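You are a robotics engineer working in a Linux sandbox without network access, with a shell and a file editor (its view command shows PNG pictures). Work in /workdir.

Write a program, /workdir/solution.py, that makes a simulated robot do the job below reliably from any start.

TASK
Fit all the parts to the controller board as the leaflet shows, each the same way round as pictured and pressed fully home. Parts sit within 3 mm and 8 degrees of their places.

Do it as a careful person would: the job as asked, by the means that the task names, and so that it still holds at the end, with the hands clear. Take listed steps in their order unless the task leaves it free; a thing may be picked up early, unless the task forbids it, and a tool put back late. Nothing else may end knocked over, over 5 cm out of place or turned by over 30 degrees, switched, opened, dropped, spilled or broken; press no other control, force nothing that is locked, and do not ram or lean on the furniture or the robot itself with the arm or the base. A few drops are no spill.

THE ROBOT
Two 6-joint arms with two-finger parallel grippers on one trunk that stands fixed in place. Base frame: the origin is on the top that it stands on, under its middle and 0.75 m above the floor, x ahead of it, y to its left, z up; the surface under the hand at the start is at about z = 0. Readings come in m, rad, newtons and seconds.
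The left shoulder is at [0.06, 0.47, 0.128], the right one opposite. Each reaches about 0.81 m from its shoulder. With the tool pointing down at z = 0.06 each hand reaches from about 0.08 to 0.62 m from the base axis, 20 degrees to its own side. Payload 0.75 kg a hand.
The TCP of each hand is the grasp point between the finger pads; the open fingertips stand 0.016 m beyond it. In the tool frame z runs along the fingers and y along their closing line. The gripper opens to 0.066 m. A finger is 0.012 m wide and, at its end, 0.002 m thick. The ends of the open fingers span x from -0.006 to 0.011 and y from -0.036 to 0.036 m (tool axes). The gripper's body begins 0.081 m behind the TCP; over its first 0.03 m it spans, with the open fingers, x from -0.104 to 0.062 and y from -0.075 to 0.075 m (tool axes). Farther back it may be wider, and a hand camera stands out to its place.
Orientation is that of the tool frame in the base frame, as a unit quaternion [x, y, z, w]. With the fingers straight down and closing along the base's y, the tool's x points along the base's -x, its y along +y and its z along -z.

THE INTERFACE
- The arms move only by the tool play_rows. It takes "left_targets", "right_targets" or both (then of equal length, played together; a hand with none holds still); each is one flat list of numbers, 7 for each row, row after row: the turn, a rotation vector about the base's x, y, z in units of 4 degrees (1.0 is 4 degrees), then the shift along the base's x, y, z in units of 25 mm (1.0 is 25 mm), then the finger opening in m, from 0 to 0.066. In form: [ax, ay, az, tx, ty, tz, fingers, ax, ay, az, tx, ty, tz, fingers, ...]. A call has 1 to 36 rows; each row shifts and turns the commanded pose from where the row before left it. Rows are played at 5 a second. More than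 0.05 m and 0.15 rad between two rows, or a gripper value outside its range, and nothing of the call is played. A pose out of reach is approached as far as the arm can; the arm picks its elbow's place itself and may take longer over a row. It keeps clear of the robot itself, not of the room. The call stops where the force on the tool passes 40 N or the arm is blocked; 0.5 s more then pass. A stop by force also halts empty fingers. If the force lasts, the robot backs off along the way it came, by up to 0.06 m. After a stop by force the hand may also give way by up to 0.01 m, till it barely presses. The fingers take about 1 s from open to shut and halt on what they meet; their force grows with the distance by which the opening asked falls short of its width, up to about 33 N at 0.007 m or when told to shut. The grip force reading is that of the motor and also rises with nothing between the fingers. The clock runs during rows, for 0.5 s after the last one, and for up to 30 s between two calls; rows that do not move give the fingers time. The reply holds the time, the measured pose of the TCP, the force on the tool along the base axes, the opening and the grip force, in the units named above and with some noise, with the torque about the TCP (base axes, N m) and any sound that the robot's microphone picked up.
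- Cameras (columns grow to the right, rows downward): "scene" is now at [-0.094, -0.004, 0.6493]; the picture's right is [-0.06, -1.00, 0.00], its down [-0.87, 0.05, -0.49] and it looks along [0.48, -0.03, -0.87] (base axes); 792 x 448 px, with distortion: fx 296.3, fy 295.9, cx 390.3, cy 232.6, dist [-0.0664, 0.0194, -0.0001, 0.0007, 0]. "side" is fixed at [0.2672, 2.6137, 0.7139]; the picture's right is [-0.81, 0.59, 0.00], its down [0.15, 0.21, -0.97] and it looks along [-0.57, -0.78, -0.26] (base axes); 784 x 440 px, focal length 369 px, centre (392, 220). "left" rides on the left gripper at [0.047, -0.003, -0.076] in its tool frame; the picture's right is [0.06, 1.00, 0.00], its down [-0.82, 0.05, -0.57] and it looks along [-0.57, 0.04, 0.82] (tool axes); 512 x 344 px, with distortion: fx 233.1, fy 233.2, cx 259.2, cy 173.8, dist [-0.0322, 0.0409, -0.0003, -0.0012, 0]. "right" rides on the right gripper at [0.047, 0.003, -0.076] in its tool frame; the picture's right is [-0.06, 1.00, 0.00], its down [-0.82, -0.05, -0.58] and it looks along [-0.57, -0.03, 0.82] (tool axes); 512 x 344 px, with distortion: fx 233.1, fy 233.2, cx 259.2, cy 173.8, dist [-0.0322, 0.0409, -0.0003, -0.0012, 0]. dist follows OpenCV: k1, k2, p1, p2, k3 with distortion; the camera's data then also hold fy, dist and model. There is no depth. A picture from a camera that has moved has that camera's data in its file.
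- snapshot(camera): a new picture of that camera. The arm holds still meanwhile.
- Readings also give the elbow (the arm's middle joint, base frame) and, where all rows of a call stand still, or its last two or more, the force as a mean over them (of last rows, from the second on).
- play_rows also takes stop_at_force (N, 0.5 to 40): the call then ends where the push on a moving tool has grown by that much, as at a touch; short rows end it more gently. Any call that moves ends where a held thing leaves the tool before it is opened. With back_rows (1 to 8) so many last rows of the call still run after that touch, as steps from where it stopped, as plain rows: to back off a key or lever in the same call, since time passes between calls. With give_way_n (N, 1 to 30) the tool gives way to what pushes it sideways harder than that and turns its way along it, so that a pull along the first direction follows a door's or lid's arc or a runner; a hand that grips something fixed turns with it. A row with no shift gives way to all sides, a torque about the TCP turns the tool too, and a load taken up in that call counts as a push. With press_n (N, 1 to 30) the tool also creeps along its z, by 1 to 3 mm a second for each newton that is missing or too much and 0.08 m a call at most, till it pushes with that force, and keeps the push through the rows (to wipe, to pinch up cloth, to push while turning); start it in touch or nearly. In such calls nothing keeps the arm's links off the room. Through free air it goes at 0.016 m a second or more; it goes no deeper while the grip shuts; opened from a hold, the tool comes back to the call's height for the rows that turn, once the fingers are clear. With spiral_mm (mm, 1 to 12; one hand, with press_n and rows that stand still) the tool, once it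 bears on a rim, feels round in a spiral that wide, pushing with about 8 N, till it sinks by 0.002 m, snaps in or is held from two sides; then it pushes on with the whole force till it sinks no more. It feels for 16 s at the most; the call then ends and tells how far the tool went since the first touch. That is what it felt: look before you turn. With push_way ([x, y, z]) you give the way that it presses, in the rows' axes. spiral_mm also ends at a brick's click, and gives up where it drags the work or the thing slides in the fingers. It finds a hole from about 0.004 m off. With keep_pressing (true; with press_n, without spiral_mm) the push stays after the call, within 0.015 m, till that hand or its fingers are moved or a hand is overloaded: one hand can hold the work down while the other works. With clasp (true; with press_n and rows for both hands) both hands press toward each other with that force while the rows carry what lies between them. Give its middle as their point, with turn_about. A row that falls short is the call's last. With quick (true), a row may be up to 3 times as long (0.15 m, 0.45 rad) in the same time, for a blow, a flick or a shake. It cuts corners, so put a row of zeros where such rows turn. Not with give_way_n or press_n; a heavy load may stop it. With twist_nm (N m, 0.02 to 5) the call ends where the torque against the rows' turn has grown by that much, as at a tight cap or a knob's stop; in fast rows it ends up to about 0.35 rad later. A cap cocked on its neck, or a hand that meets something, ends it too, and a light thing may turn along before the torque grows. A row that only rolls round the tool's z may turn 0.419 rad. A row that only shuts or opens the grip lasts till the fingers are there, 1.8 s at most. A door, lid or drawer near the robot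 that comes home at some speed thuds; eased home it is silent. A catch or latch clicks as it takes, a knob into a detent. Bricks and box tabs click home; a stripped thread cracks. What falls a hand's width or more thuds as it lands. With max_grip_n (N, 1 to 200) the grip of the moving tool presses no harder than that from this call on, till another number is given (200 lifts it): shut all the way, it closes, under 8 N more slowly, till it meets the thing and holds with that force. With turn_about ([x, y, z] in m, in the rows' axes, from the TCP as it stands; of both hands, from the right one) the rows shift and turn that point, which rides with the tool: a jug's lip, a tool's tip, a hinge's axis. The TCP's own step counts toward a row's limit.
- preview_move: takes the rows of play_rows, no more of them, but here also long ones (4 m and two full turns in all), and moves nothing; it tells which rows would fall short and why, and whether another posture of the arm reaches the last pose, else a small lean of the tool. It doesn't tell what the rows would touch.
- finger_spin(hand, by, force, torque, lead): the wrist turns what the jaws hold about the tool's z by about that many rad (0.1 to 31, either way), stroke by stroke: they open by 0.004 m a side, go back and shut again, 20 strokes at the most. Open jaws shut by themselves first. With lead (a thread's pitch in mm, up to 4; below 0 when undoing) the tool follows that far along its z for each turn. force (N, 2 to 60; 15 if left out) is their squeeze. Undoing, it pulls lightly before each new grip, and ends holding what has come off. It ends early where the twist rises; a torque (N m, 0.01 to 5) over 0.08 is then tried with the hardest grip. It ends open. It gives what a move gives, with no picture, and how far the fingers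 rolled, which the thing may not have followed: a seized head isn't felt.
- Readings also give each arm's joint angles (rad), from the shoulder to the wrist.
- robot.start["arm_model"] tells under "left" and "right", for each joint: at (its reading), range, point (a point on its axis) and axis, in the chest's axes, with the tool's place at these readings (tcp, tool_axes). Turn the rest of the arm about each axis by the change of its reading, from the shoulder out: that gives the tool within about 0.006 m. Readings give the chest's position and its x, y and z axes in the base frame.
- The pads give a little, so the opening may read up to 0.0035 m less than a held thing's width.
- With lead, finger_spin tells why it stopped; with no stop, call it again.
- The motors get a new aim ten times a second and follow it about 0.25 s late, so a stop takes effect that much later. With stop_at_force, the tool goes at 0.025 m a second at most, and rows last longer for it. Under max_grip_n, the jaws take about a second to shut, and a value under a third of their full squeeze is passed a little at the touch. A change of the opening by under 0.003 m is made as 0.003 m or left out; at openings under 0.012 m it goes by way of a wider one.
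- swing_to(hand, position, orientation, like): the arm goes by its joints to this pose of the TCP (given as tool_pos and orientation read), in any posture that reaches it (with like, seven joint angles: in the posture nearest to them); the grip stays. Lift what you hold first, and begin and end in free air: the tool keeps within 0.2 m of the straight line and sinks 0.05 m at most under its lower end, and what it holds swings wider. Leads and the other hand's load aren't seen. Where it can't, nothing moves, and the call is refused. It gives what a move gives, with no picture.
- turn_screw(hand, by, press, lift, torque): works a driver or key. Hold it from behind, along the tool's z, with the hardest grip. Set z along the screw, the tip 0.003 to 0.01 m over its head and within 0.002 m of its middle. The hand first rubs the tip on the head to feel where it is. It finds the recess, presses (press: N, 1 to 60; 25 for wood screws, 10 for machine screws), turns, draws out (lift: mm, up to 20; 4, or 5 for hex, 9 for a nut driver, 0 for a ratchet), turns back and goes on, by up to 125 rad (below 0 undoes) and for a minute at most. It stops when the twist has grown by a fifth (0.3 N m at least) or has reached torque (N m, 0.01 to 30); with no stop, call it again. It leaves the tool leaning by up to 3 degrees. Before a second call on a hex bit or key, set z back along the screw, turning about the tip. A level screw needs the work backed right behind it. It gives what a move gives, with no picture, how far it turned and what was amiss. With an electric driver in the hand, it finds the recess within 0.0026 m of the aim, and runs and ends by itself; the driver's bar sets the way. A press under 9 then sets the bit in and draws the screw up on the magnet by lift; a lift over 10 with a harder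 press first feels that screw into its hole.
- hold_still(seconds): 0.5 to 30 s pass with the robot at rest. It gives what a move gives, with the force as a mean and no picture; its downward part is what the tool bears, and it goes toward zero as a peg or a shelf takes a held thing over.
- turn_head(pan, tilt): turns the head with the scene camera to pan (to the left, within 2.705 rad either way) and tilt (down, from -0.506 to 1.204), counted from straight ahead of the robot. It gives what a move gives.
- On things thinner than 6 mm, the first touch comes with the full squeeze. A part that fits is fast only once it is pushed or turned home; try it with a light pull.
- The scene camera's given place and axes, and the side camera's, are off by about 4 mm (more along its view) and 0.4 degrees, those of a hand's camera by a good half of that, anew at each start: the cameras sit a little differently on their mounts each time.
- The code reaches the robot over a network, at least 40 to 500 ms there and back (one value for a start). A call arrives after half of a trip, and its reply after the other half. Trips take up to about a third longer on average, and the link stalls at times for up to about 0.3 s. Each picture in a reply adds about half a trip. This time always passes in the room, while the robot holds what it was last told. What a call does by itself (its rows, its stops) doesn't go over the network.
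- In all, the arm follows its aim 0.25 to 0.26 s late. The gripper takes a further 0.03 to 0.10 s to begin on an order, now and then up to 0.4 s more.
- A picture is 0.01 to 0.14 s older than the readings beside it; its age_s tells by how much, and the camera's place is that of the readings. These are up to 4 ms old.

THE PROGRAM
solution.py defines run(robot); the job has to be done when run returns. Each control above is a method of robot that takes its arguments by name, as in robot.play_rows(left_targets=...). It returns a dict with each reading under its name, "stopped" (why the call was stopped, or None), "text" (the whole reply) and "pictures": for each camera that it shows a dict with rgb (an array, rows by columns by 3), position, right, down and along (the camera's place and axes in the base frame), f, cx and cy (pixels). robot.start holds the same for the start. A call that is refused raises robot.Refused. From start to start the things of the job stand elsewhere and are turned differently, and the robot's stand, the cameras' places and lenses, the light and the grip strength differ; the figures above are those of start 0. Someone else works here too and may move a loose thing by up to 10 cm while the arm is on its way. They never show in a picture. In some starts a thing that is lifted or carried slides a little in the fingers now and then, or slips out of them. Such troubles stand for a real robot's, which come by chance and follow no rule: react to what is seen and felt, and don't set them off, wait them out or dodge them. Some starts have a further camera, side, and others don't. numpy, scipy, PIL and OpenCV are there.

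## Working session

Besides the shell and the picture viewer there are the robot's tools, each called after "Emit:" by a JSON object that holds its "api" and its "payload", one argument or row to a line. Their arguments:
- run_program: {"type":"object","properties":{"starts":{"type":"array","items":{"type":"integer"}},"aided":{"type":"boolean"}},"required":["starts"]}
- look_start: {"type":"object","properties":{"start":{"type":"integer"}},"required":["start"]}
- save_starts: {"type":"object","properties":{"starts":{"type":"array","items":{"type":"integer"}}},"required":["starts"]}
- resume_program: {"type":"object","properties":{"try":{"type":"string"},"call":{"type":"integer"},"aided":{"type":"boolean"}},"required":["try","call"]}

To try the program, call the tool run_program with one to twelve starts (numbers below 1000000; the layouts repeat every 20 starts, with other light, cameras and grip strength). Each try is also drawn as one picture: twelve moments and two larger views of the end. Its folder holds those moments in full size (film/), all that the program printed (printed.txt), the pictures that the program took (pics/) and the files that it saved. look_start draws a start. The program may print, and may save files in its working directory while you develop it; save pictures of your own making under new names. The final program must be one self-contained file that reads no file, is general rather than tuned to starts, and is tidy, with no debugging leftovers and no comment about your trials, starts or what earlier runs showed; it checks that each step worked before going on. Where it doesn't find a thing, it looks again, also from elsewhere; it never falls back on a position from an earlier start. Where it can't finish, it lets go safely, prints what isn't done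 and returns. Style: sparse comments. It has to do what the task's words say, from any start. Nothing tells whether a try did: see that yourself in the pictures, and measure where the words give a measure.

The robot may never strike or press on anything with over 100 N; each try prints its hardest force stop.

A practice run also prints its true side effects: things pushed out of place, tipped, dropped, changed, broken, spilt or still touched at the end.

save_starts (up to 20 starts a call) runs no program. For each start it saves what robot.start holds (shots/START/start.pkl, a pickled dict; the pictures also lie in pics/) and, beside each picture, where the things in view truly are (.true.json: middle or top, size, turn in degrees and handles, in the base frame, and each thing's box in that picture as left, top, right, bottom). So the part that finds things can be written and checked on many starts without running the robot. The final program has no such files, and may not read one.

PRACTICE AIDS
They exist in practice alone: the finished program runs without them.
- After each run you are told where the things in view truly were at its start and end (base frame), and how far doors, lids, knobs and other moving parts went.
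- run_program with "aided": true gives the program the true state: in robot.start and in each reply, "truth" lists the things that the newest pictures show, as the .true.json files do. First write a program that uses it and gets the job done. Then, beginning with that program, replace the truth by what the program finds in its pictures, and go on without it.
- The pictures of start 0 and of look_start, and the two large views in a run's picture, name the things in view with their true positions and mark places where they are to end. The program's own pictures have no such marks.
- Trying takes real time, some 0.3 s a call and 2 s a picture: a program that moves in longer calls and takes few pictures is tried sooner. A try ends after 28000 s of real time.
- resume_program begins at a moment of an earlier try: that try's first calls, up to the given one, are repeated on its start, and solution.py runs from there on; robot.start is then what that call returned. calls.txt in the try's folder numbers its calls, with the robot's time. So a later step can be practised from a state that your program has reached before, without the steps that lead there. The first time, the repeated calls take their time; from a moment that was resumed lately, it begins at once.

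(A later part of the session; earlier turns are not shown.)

```bash
cd /workdir && wc -l src/*.py && cat dev/mk.sh dev/exp_all.py dev/devhead.py
```

```text
   72 src/a_geom.py
   72 src/b_shape.py
   97 src/c_model.py
  197 src/d_view.py
   94 src/e_fit.py
  325 src/f_arm.py
  226 src/g_room.py
  210 src/h_find.py
   84 src/i_seat.py
  427 src/j_job.py
 1804 total
#!/bin/sh
cd /workdir; cat src/*.py dev/devhead.py "$@" > solution.py; python3 -m py_compile solution.py
def main(robot):
    job=Job(robot); job.fit_all(); job.finish()

import pickle,time,os
_lf=open("log.txt","w"); _t0=time.time()
np.set_printoptions(precision=1,suppress=True,linewidth=200)
def log(*a): _lf.write('%4.0f '%(time.time()-_t0)+" ".join(('%.2f'%x if isinstance(x,float) else str(x)) for x in a)+"\n"); _lf.flush()
LIMIT=3000; cv2.setNumThreads(1)
S6=np.array([57.3]*3+[1]*3); ROBOT=None
class Spy:
    def __init__(s,r): s.r=r; s.start=r.start; s.Refused=r.Refused; s.n=0; s.all=[]; s.now=[]; s.t=0; s.see(r.start)
    def see(s,r):
        s.last=r; s.t=r.get('time',s.t)
        if r.get('truth') and r.get('pictures'): s.now=r['truth']; s.all=r['truth']+s.all[:300]
    def __getattr__(s,name):
        def f(**k):
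            if time.time()-_t0>LIMIT: raise SystemError('wall limit')
            r=getattr(s.r,name)(**k); s.n+=1; s.see(r)
            if r.get('stopped') or text(r): log('      call',s.n,name,'STOP %s'%r['stopped'] if r.get('stopped') else '',*text(r))
            return r
        return f
def text(r): return [l[:150] for l in r.get('text','').split('\n') if l and not l.startswith(('left_','right_','chest','head','time','truth','stops so far','stopped in','right joints','left joints'))] if 'time' in r else []
def overlay(v,bodies,chosen,s=2,crop=None,gamma=.8):
    im=(255*(cv2.resize(v.rgb,None,fx=s,fy=s,interpolation=cv2.INTER_CUBIC).clip(0,255)/255)**gamma).astype(np.uint8)[...,::-1].copy()
    if chosen:
        E=Edges(v,bodies,chosen,learn=True,most=1500)
        if E.count:
            tg,w=E.match(E.P,2); uv=v.project(E.P); w=w*np.exp(-(tg-np.sum(uv*E.normal,1))**2)
            for i,u in enumerate(uv): cv2.circle(im,tuple(((u+.5)*s*16-8).astype(int)),10,(0,255,255) if w[i]>.15 else (255,0,255),-1,cv2.LINE_AA,4)
    if crop is not None:
        u=(v.project(np.array(crop[0],float))+.5)*s; im=cv2.getRectSubPix(im,(int(crop[1]*s),)*2,tuple(map(float,np.clip(u,0,[im.shape[1]-1,im.shape[0]-1]))))
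    return im[::-1,::-1]
def tag(t): return '%03d_%s'%(ROBOT.n,t)
def show(tag,v,room,part,T,size=120,s=2.5):
    B=room.bodies(); k=room.number(part) if part in room.parts else len(B); B[k:k+1]=[(part.shape,T)]
    os.makedirs('dbg',exist_ok=True); cv2.imwrite(f'dbg/{tag}.jpg',overlay(v,B,[k],s,(apply(T,part.shape.centre),size)))
START=int(os.getcwd().split('start')[-1]) if 'start' in os.getcwd() else 0
LABEL={'processor':'processor module','driver':'driver module','relay':'plug-in relay','red fuse':'blade fuse','blue fuse':'blade fuse','terminal':'terminal plug','power':'power plug','knob':'speed knob'}
def to_kit(c):
    k=[np.array(t['centre'][:2])*1000 for t in ROBOT.start['truth'] if t['name']=='controller kit board'][0]
    return np.array([-(c[1]*1000-k[1]),c[0]*1000-k[0]+.9,c[2]*1000])
def truth_of(name,near):
    c=[t for t in ROBOT.now if t['name']==LABEL.get(name,name)]
    return min(c,key=lambda t:norm(to_kit(t['centre'])[:2]-np.array(near[:2]))) if c else None
def vs_truth(part,T):
    m=apply(T,part.shape.centre); t=truth_of(part.name,m)
    if t is None: return ''
    return '| err %s yaw %.0f/%d tilt %.0f/%d'%(m-to_kit(t['centre']),heading(T[:3,0]),wrap(t['yaw']+90),np.arccos(T[2,2].clip(-1,1))/DEG,t['tilt'])
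def truth_parts(job):
    seen=[]
    for t in ROBOT.all:
        c=to_kit(t['centre']); n={v:k for k,v in LABEL.items()}.get(t['name'])
        if 'leaflet' in t['name']: job.room.leaflet=shift(c[0],c[1])@rot(EZ,t['yaw']+90)@shift(0,-96)@SHEET_LEAN
        if n and not any(norm(c-p.middle)<8 for p in job.room.parts):
            R=rot(EZ,t['yaw']+90)@rot(EX,t['tilt'])
            job.room.parts.append(Part(n,shift(*c)@R@shift(*-SHAPES[n].centre)))
def calibrate(job,sides):
    for h in job.hands:
        if h.side not in sides: h.go(h.angles(job.rig.stand@shift(215,.72*SHOULDER[h.side][1],170)@rot(EY,180)),ease=False)
    for h in job.hands[::-1]:
        if h.side not in sides: continue
        s=1 if h.side=='right' else -1
        if len(sides)==2 and s==1: o=job.hands[0]; o.go(o.angles(job.rig.stand@shift(215,340,170)@rot(EY,180)),ease=False)
        if job.active: job.park(job.active)
        for p,yaw,lean in[((70*s,-30,190),0,-10),((90*s,-20,130),40*s,-10),((80*s,-20,90),-50*s,10),((80*s,-110,100),10*s,35),((220*s,-20,110),0,-10)]:
            h.go(h.angles(hand_pose(p,yaw,lean)),ease=False); v=job.look(h)
            if not v.located: log('cal failed',h.side,v.fit.quality)
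        job.active=h
def checkpoint(job,**extra):
    d=dict(rig=job.rig.__dict__,hands=[{k:v for k,v in h.__dict__.items() if k not in('robot','rig')} for h in job.hands],
           board=job.room.board,leaflet=job.room.leaflet,parts=[{k:v for k,v in p.__dict__.items() if k!='shape'} for p in job.room.parts],
           active=job.active and job.active.side,sweeps=job.sweeps,load=job.load and (job.load.hand.side,job.room.parts.index(job.load.part),job.load.grasp.__dict__,job.load.G),truth=ROBOT.start.get('truth'),start=START,n=ROBOT.n,**extra)
    pickle.dump(d,open('ck_%d.pkl'%ROBOT.n,'wb'))
def restore(path):
    global START
    d=pickle.load(open('/workdir/runs/'+path+'.pkl','rb')); job=Job.__new__(Job); job.rig=Rig(); job.rig.__dict__.update(d['rig']); job.room=Room(job.rig)
    job.room.board,job.room.leaflet=d['board'],d['leaflet']; job.hands=[]; ROBOT.n=d['n']; START=d['start']; ROBOT.start=dict(ROBOT.start,truth=d['truth'])
    for p in d['parts']: q=Part(p['name'],p['T']); q.__dict__.update(p); job.room.parts.append(q)
    for s in d['hands']: h=Hand.__new__(Hand); h.__dict__.update(s); h.robot,h.rig=ROBOT,job.rig; job.hands.append(h)
    H={h.side:h for h in job.hands}; job.active=H.get(d['active']); job.sweeps=d['sweeps']; job.load=None
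    if d['load']:
        L=job.load=Load.__new__(Load); L.hand,L.part,L.grasp,L.G=H[d['load'][0]],job.room.parts[d['load'][1]],Grasp.__new__(Grasp),d['load'][3]; L.grasp.__dict__.update(d['load'][2])
    return job,d
def run(robot):
    import traceback
    global ROBOT
    ROBOT=Spy(robot)
    try: main(ROBOT)
    except Exception: log(traceback.format_exc()[-1500:])
    log('END calls',ROBOT.n,'t',ROBOT.t,'cpu',time.process_time(),'threads',os.environ.get('OMP_NUM_THREADS'),os.cpu_count(),os.uname()[1])
```

```bash
cd /workdir && cat src/j_job.py
```

```text
# ---------------------------------------------------------------- the job

SURVEY = [  # fingertips, yaw and lean for the right hand; the left one mirrors them
    ((40, -10, 190), 0, -15), ((50, 30, 120), 35, -12), ((70, 65, 130), -5, -15), ((60, -30, 110), -50, 10),
    ((30, -120, 90), 15, 25), ((150, -60, 110), -20, -20), ((170, 60, 120), 0, -15), ((280, 70, 120), -15, -12),
    ((290, -20, 120), 10, -20), ((260, -110, 100), 45, 5), ((200, -30, 100), -70, 15)]


class Load:
    """A part in a hand; G is its pose in the tool's frame."""

    def __init__(self, hand, part, grasp):
        self.hand, self.part, self.grasp = hand, part, grasp
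        G = inv(hand.tool) @ part.T
        middle, squared = apply(G, grasp.middle), pose(turn(np.cross(grasp.sign * G[:3, grasp.axis], EY)))
        self.G = shift(middle[0], 0, middle[2]) @ squared @ shift(*-middle) @ G

    def check(self):
        self.part.T = self.hand.tool @ self.G
        if not -3.5 < self.hand.width - self.grasp.width < 3:
            raise Trouble("isn't held as it should be")


class Job:
    def __init__(self, robot):
        self.rig = Rig()
        self.room = Room(self.rig)
        self.hands = [Hand(robot, self.rig, side) for side in SHOULDER]
        self.active, self.load, self.sweeps = None, None, 0

    # ------------------------------------------------------------ getting about

    def raised(self, hand, T, height):
        """Joint angles for T lifted till the fingertips are that high, shifted and straightened as far as need be."""
        tip = apply(T, TIP)
        rise, inward = height - tip[2], unit((apply(self.rig.stand, SHOULDER[hand.side]) - tip) * (1, 1, 0))
        if rise <= 0:
            return hand.angles(T)
        plumb = np.cross(T[:3, 2], -EZ)
        for straighten, share in ((0, 0.1), (0, 0.4), (0.3, 0.1), (0, 1.0), (0.6, 0.1), (0.6, 0.6), (1, 0), (1, 1.0)):
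            q = hand.angles(pose(turn(straighten * plumb) @ T[:3, :3], tip + rise * (EZ + share * inward)) @ shift(*-TIP))
            if q is not None and joint_leeway(q) > 0.2:
                return q
        return None

    def travel(self, hand, T, opening=None, load=None):
        """Up, across and down to a pose."""
        if self.active not in (None, hand):
            self.park(self.active)
        self.active, goal = hand, hand.angles(T)
        if goal is None:
            raise Trouble("out of reach")
        obstacles = Obstacles(self.room, load and load.part)
        corners = load and apply(load.G, load.part.shape.centre + load.part.shape.size / 2 * CORNERS)
        width, routes = max(hand.width, opening or 0), []

        def leeway(qs, spare):
            return min((obstacles.leeway(hand.pose_at(q), width, hand.side, q, corners, spare) for q in qs), default=1)

        for height in (0, 65, 90, 120, 160, 210):
            a, b = self.raised(hand, hand.tool, height), self.raised(hand, T, height)
            if a is not None and b is not None:
                ends = between(hand.side, hand.q, a)[:-1] + between(hand.side, b, goal)[:-1]
                routes.append((min(leeway([a] + between(hand.side, a, b), 8), 2 * leeway(ends, 0), 1), -height, a, b))
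                if routes[-1][0] == 1:
                    break
        free, height, a, b = max(routes, key=lambda route: route[:2], default=(0, 0, None, None))
        if free < 0.6: log('    travel', hand.side, 'free', float(free), 'height', -height, 'q', goal)  # dev
        if free < 0.15:
            raise Trouble("no free way")
        stops = [q for q, end in ((a, hand.q), (b, goal)) if np.abs(q - end).max() > 0.01]
        hand.go(*stops, goal, ease=False, opening=opening)
        if hand.stopped:
            raise Trouble(hand.stopped)

    def park(self, hand):
        T = self.rig.stand @ shift(215, 0.72 * SHOULDER[hand.side][1], 170) @ rot(EY, 180)
        if self.sweeps:
            self.travel(hand, T)
        else:
            hand.go(hand.angles(T), ease=False)
        self.active = None

    def lift(self, hand, dz):
        q = self.raised(hand, hand.tool, apply(hand.tool, TIP)[2] + dz)
        hand.go(hand.near(lifted(hand.tool, 8)), *([] if q is None else [q]), ease=False)

    # ------------------------------------------------------------ looking

    def look(self, hand, load=None):
        if load:
            load.check()
        return hand.look(self.room.bodies(), [0] + self.room.on_board())

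    def find_board(self, view):
        """The board can slide on the mat, so it is placed anew in each picture that matters."""
        room, prior = self.room, stiffness(np.array([0.05, 0.05, 2]), np.array([3, 3, 0.1]))
        fit = Fit([view], room.bodies(), room.on_board(), room.board, prior, (4, 3, 2, 2))
        edges = Edges(view, room.bodies(), room.on_board(), most=400) if fit.quality < 0.42 else None
        if edges and edges.count > 40:
            uv = view.project(edges.P).mean(0)
            slid = shift(*view.ground(uv + best_shift(edges, 24), PCB) - view.ground(uv, PCB))
            bodies = [(shape, slid @ T if k in room.on_board() else T) for k, (shape, T) in enumerate(room.bodies())]
            far = Fit([view], bodies, room.on_board(), slid @ room.board, prior, (9, 7, 5, 4, 3, 2, 2))
            fit = far if far.support > 1.2 * fit.support else fit
            log('    board search', fit.quality, far.quality, gap(fit.T, room.board) * S6)  # dev
        if fit.quality > 0.3 and fit.support > 25:
            room.move_board(shift(*fit.T[:2, 3]) @ rot(EZ, heading(fit.T[:3, 0])))

    def sweep(self):
        """Pictures of the whole table from both hands, each time from other poses. They also teach the arms' errors."""
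        views, vary = [], (0, 1, -1)[self.sweeps % 3]
        self.park(self.active or self.hands[0])
        for hand, s in zip(self.hands[::-1], (1, -1)):
            self.active = hand
            for (x, y, z), yaw, lean in SURVEY:
                q = hand.angles(hand_pose((s * (x + 20 * vary), y - 15 * abs(vary), z), s * (yaw + 15 * vary), lean))
                if q is not None:
                    hand.go(q, ease=False)
                    views.append(self.look(hand))
            if s == 1:
                self.park(hand)
        self.sweeps += 1
        return [view for view in views if view.located]

    def peer(self, spot, views, part=None, side=None):
        """A close picture of a spot, from the given side or else from another one than the views so far."""
        obstacles, options = Obstacles(self.room, part), []
        taken = [unit((view.T[:3, 3] - spot) * (1, 1, 0)) for view in views]
        for hand in self.hands:
            for yaw in range(-180, 180, 30):
                for lean, away, worse in ((25, 42, 0), (8, 48, 0.25), (25, 70, 0.3), (0, 85, 0.6)):
                    T = hand_pose(spot, yaw, lean) @ shift(z=-away)
                    sight = apply(T, hand.mount[:3, 3]) - spot
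                    alike = [unit(sight * (1, 1, 0)) @ way for way in taken]
                    cost = sum(0.8 * max(0, a) ** 2 + 0.1 * a * a for a in alike) if side is None else -3 * unit(sight) @ side
                    cost += worse + 0.3 * (hand is not self.active) + 0.03 * norm(gap(T, hand.tool)[:3])
                    cost += 1.0 * (obstacles.distances(spot + np.arange(6, 90, 3)[:, None] * unit(sight))[2:].min() < 2)
                    options.append((cost + effort(hand, T, 66, obstacles, 8), hand, T))
        cost, hand, T = min(options, key=lambda option: option[0])
        if cost == np.inf:
            raise Trouble("can't be seen")
        self.travel(hand, T, 66)
        return self.look(hand)

    def examine(self, names, spot, part=None, views=()):
        """The fit of one of the named parts at a spot, from two close pictures or more, or None."""
        views = list(views)
        for count in (2, 3, 4):
            while len(views) < count:
                views.append(self.peer(spot, views, part))
            fit = identify(self.room, names, spot, views[count > 2:], part)
            log('  examine', names, spot, count, fit.name, 'q', fit.quality, 'share', float(fit.share), 'face', face_down(fit.T), vs_truth(Part(fit.name, fit.T), fit.T))  # dev
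            show(tag('exam'), views[-1], self.room, part or Part(fit.name, fit.T), fit.T)  # dev
            if fit.convincing:
                return fit
            if fit.share < 0.1:
                break
        return None

    def missing(self):
        names = [place[0] for place in PLACES]
        for part in self.room.parts:
            names.remove(part.name)
        return names

    def search(self):
        """Look over the table and examine whatever has the colour of a part that is missing."""
        room, views = self.room, self.sweep()
        if len(views) < 6:
            return
        room.leaflet = find_leaflet(room, views)
        for view in clear_views(views, room.board[:3, 3], 2):
            self.find_board(view)
        for colour in dict.fromkeys(MAIN_COLOUR.values()):
            tried, vain = [], 0
            while vain < 3:
                names = sorted({name for name in self.missing() if MAIN_COLOUR[name] == colour})
                spots = [spot for spot in (candidates(room, views, colour, 8) if names else [])
                         if all(norm(spot - other) > 12 for other in tried)]
                if not spots:
                    break
                tried.append(spots[0])
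                try:
                    fit = self.examine(names, spots[0])
                except Trouble:
                    fit = None
                if fit:
                    room.parts.append(Part(fit.name, fit.T))
                vain += not fit

    def inspect(self, part, views=()):
        """Measure a loose part anew; if it has gone, it counts as missing."""
        fit = self.examine([part.name], part.middle, part, views)
        if not fit:
            self.room.parts.remove(part)
            raise Trouble("has gone")
        alike = [fit.T] + [fit.T @ rot(EZ, 180)] * (part.name not in ("processor", "driver"))
        part.T, part.known = min(alike, key=lambda T: norm(gap(T, part.T)[:3])), True

    def find_screws(self, part):
        """Tell a standing plug's front from its back."""
        views = [self.peer(part.middle, [], part, side * part.T[:3, 1]) for side in (-1, 1)]
        found = {-1: [], 1: []}
        for view in views:
            fit = fit_part(self.room, part, [view], part.T, stiffness(1, np.array([1.5, 1.5, 0.5])), (5, 3, 2, 2))
            if fit.quality < 0.25:
                raise Trouble("isn't where it was")
            part.T = fit.T
            for side in found:
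                found[side].append(roughness(self.room, part, view, side))
        front, back = (max([r for r in found[side] if r is not None], default=0.065) for side in (-1, 1))
        log('  screws %.3f %.3f' % (front, back), vs_truth(part, part.T))  # dev
        for view in views: show(tag('screw%d' % views.index(view)), view, self.room, part, part.T, 70)  # dev
        if back > front:
            part.T = part.T @ rot(EZ, 180)

    # ------------------------------------------------------------ handling

    def grasp(self, hand, part, grasp):
        room = self.room
        self.travel(hand, lifted(grasp.at(part.T, room), 30), grasp.opening)
        view = self.look(hand)
        fit = fit_part(room, part, [view], part.T, stiffness(np.array([0.7, 0.7, 2]), np.array([2, 2, 0.3])), (6, 4, 3, 2, 2))
        log('  seen', fit.quality, 'kit', view.fit.quality, 'moved', apply(fit.T, part.shape.centre) - part.middle, vs_truth(part, fit.T))  # dev
        show(tag('pick'), view, room, part, fit.T)  # dev
        if fit.quality < 0.25:
            raise Trouble("isn't where it was")
        part.T = fit.T
        T = grasp.at(part.T, room)
        hand.reach(lifted(T, 13), 1.5, 3, 2)
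        hand.reach(T, 1.2, 1.3, 1.5)
        if hand.stopped or norm(hand.miss(T)[3:]) > 3.5:
            raise Trouble("the fingers can't get at it")
        hand.grip(0)
        log('  gripped', float(hand.width), 'of', float(grasp.width), 'miss', hand.miss(T) * S6)  # dev
        load = Load(hand, part, grasp)
        load.check()
        self.load, part.handled = load, True

    def look_at_load(self):
        """Take a picture and measure in it how the part sits in the fingers."""
        load = self.load
        view = self.look(load.hand, load)
        tool = load.hand.tool
        tip = tool @ shift(*TIP)

        def fit_from(swing, degrees, millimetres, reaches):
            prior = stiffness(np.array(degrees), np.array(millimetres), tool[:3, :3])
            return fit_part(self.room, load.part, [view], tip @ rot(EY, swing) @ inv(tip) @ tool @ load.G, prior, reaches, tip)

        fit = steady = fit_from(0, (0.3, 0.3, 0.4), (0.5, 0.3, 0.4), (3, 2, 2))
        for swing in (0, 20, -20, 40, -40):
            if swing == 0 or fit.quality < 0.35:
                slid = fit_from(swing, (1, 10, 1), (4, 0.4, 4), (12, 9, 6, 4, 3, 2, 2))
                fit = slid if slid.support > max(1.3 * steady.support, fit.support) else fit
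        log('  in hand', steady.quality, 'SLID' if fit is not steady else '', fit.quality, gap(inv(tool) @ fit.T, load.G) * S6, vs_truth(load.part, fit.T))  # dev
        show(tag('hand'), view, self.room, load.part, fit.T)  # dev
        load.G = inv(tool) @ fit.T
        load.check()
        return view

    def let_go(self):
        load, self.load = self.load, None
        load.hand.grip(load.grasp.opening)
        self.lift(load.hand, 38)
        return self.look(load.hand)

    def put_down(self, goal):
        room, load, hand, part = self.room, self.load, self.load.hand, self.load.part
        self.travel(hand, lifted(goal, 25) @ inv(load.G), load=load)
        self.look_at_load()
        if effort(hand, lifted(goal, 5) @ inv(load.G), hand.width, Obstacles(room, part)) == np.inf:
            raise Trouble("has shifted in the fingers")
        in_holder = goal[2, 3] == RIM
        hand.reach(lifted(goal, 9) @ inv(load.G), 1.2 if in_holder else 4, 3, 2)
        hand.reach(lifted(goal, -1.2) @ inv(load.G), 4, 1.7, 2)
        part.T, part.known = laid_flat(room, part.name, hand.tool @ load.G), False
        view = self.let_go()
        ways = [part.T] + [part.T @ rot(EZ, 180)] * (part.name == "processor")
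        fit = max((refine(room, Part(part.name, T), [view], but=part) for T in ways), key=lambda fit: fit.support)
        log('  put', fit.quality, fit.level, 'moved', gap(fit.T, part.T) * S6, vs_truth(part, fit.T))  # dev
        show(tag('put'), view, room, part, fit.T)  # dev
        if fit.quality > 0.42 and fit.level and not in_holder:
            part.T, part.known = fit.T, True
        else:
            self.inspect(part, [view])

    def insert(self, place):
        room, load, hand, part = self.room, self.load, self.load.hand, self.load.part
        goal, depth = room.board @ seat(place), DEPTH[part.name]
        self.travel(hand, lifted(goal, depth + 22) @ inv(load.G), load=load)
        hand.go(hand.near(lifted(goal, depth + 8) @ inv(load.G)))
        self.find_board(self.look_at_load())
        tip = inv(load.G) @ shift(*TIP)
        aside = (inv(tip) @ shift(*load.grasp.middle))[0, 3]
        if tip[2, 2] > -np.cos(8 * DEG) or abs(aside) > 4.5 or tip[2, 3] < -0.8:
            raise Trouble("has shifted in the fingers")
        checkpoint(self, place=place)  # dev
        Seating(self, hand, load, place).run()
        self.leave_seated(place)

    def press_home(self, place):
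        """Press a part that already stands in its socket; once latched it must not be pulled at."""
        hand, part = self.load.hand, self.load.part
        hand.heard = ""
        for force in (12, 18, 24, 30):
            if "snap" not in hand.heard:
                hand.lean_on(apply(hand.tool, TIP), force)
        self.leave_seated(place)

    def leave_seated(self, place):
        room, hand, part = self.room, self.load.hand, self.load.part
        snapped = "snap" in hand.heard
        hand.lean_on(apply(hand.tool, TIP), 0)
        part.T = room.board @ seat(place)
        view = self.let_go()
        self.find_board(view)
        part.T = room.board @ seat(place)
        fit = fit_part(room, part, [view], part.T, stiffness(2, np.array([0.5, 0.5, 1])), (5, 4, 3, 2, 2))
        log('  DONE', part.name, snapped, fit.quality, gap(fit.T, part.T) * S6, vs_truth(part, part.T))  # dev
        show(tag('done'), view, room, part, fit.T)  # dev
        if not snapped or fit.quality < 0.25:
            self.inspect(part, [view])
            if not self.in_socket(part, place, 2.5 if snapped else 1.5):
                raise Trouble("isn't home")
        part.T, part.place = room.board @ seat(place), place

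    def in_socket(self, part, place, height):
        M = inv(self.room.board @ seat(place)) @ part.T
        return M[2, 2] > 0.985 and (M[0, 0] > 0.985 or part.name == "knob") and norm(M[:2, 3]) < 2 and M[2, 3] < height

    # ------------------------------------------------------------ the whole job

    def recover(self):
        """Get the hand clear and empty after a trouble."""
        hand = self.active
        if hand is None:
            return
        if self.load and hand.width < 1.5:
            self.load = None
        load = self.load
        if not load:
            hand.grip(min(66, max(hand.opening, hand.width + 6)))
        if apply(hand.tool, TIP)[2] < 65:
            self.lift(hand, 35)
        if load:
            load.grasp.width, load.grasp.opening = hand.width, min(66, hand.width + 12)
            self.look_at_load()
            obstacles, shape = Obstacles(self.room, load.part), load.part.shape
            stops = [(0.4 * (face_down(T) != UPRIGHT), T) for T in stopovers(self.room, obstacles, load.part.name, range(6))]
            for spot in free_spots(self.room, obstacles):  # failing all else, just as it hangs
                T = hand_pose(spot, 0, 0) @ load.G
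                stops.append((3, lifted(T, max(0, -apply(T, shape.corners)[..., 2].min()) + 1)))
            costs = [worse + effort(hand, lifted(T, 2) @ inv(load.G), load.grasp.opening, obstacles) for worse, T in stops]
            self.put_down(stops[np.argmin(costs)][1])

    def step(self, place, shunned):
        """Bring a part one grasp nearer to its place."""
        room, name = self.room, place[0]
        if not any(part.name == name and not part.place for part in room.parts):
            self.search()
        loose = [part for part in room.parts if part.name == name and not part.place]
        if not loose:
            raise Trouble("isn't to be found")
        part = min(loose, key=lambda p: 400 * p.troubles - 1000 * p.handled + norm(p.middle[:2] - place[1:]))
        plan = None
        try:
            if not part.known:
                self.inspect(part)
            if name in ("terminal", "power") and face_down(part.T) == UPRIGHT:
                self.find_screws(part)
            checkpoint(self, place=place)  # dev
            plan = Plan(room, self.hands, part, place, shunned)
            log('PLAN', place, part.middle, 'face', face_down(part.T), 'cost', float(plan.cost), plan.hand.side, plan.grasp.key, None if plan.stopover is None else plan.stopover[:3, 3], 'call', ROBOT.n)  # dev
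            if plan.cost == np.inf:
                raise Trouble("can't be grasped")
            self.grasp(plan.hand, part, plan.grasp)
            if plan.grasp.straight and self.in_socket(part, place, DEPTH[name] - 1):
                return self.press_home(place)
            self.lift(plan.hand, 30)
            self.load.check()
            if plan.stopover is None:
                self.insert(place)
            else:
                self.put_down(plan.stopover)
        except Trouble:
            part.known = False
            part.troubles += 1
            if plan and not self.load:
                shunned.append((plan.hand.side, plan.grasp.key))
            raise

    def fit_all(self):
        """Fit the parts in the leaflet's order and say what is left undone."""
        patience, shaken = 24, False
        for place in PLACES:
            shunned, troubles = [], ["not begun"]
            for _ in range(20):
                if self.fitted(place) or len(troubles) > 8 or not patience:
                    break
                try:
                    if shaken:
                        self.recover()
                    shaken = False
                    self.step(place, shunned)
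                except Trouble as trouble:
                    log('TROUBLE', str(trouble)[:90], 'call', ROBOT.n)  # dev
                    troubles.append(trouble)
                    patience, shaken = patience - 1, True
            print(f"{place[0]} at {place[1:]}:", "fitted" if self.fitted(place) else f"NOT fitted ({troubles[-1]})")

    def fitted(self, place):
        return any(part.place == place for part in self.room.parts)

    def finish(self):
        """Put down what is still held and draw the hand back."""
        for _ in range(3):
            try:
                if self.load:
                    self.recover()
                if self.active:
                    self.park(self.active)
                return
            except Trouble as trouble:
                print("while drawing back:", trouble)
                self.lift(self.active, 40)
```

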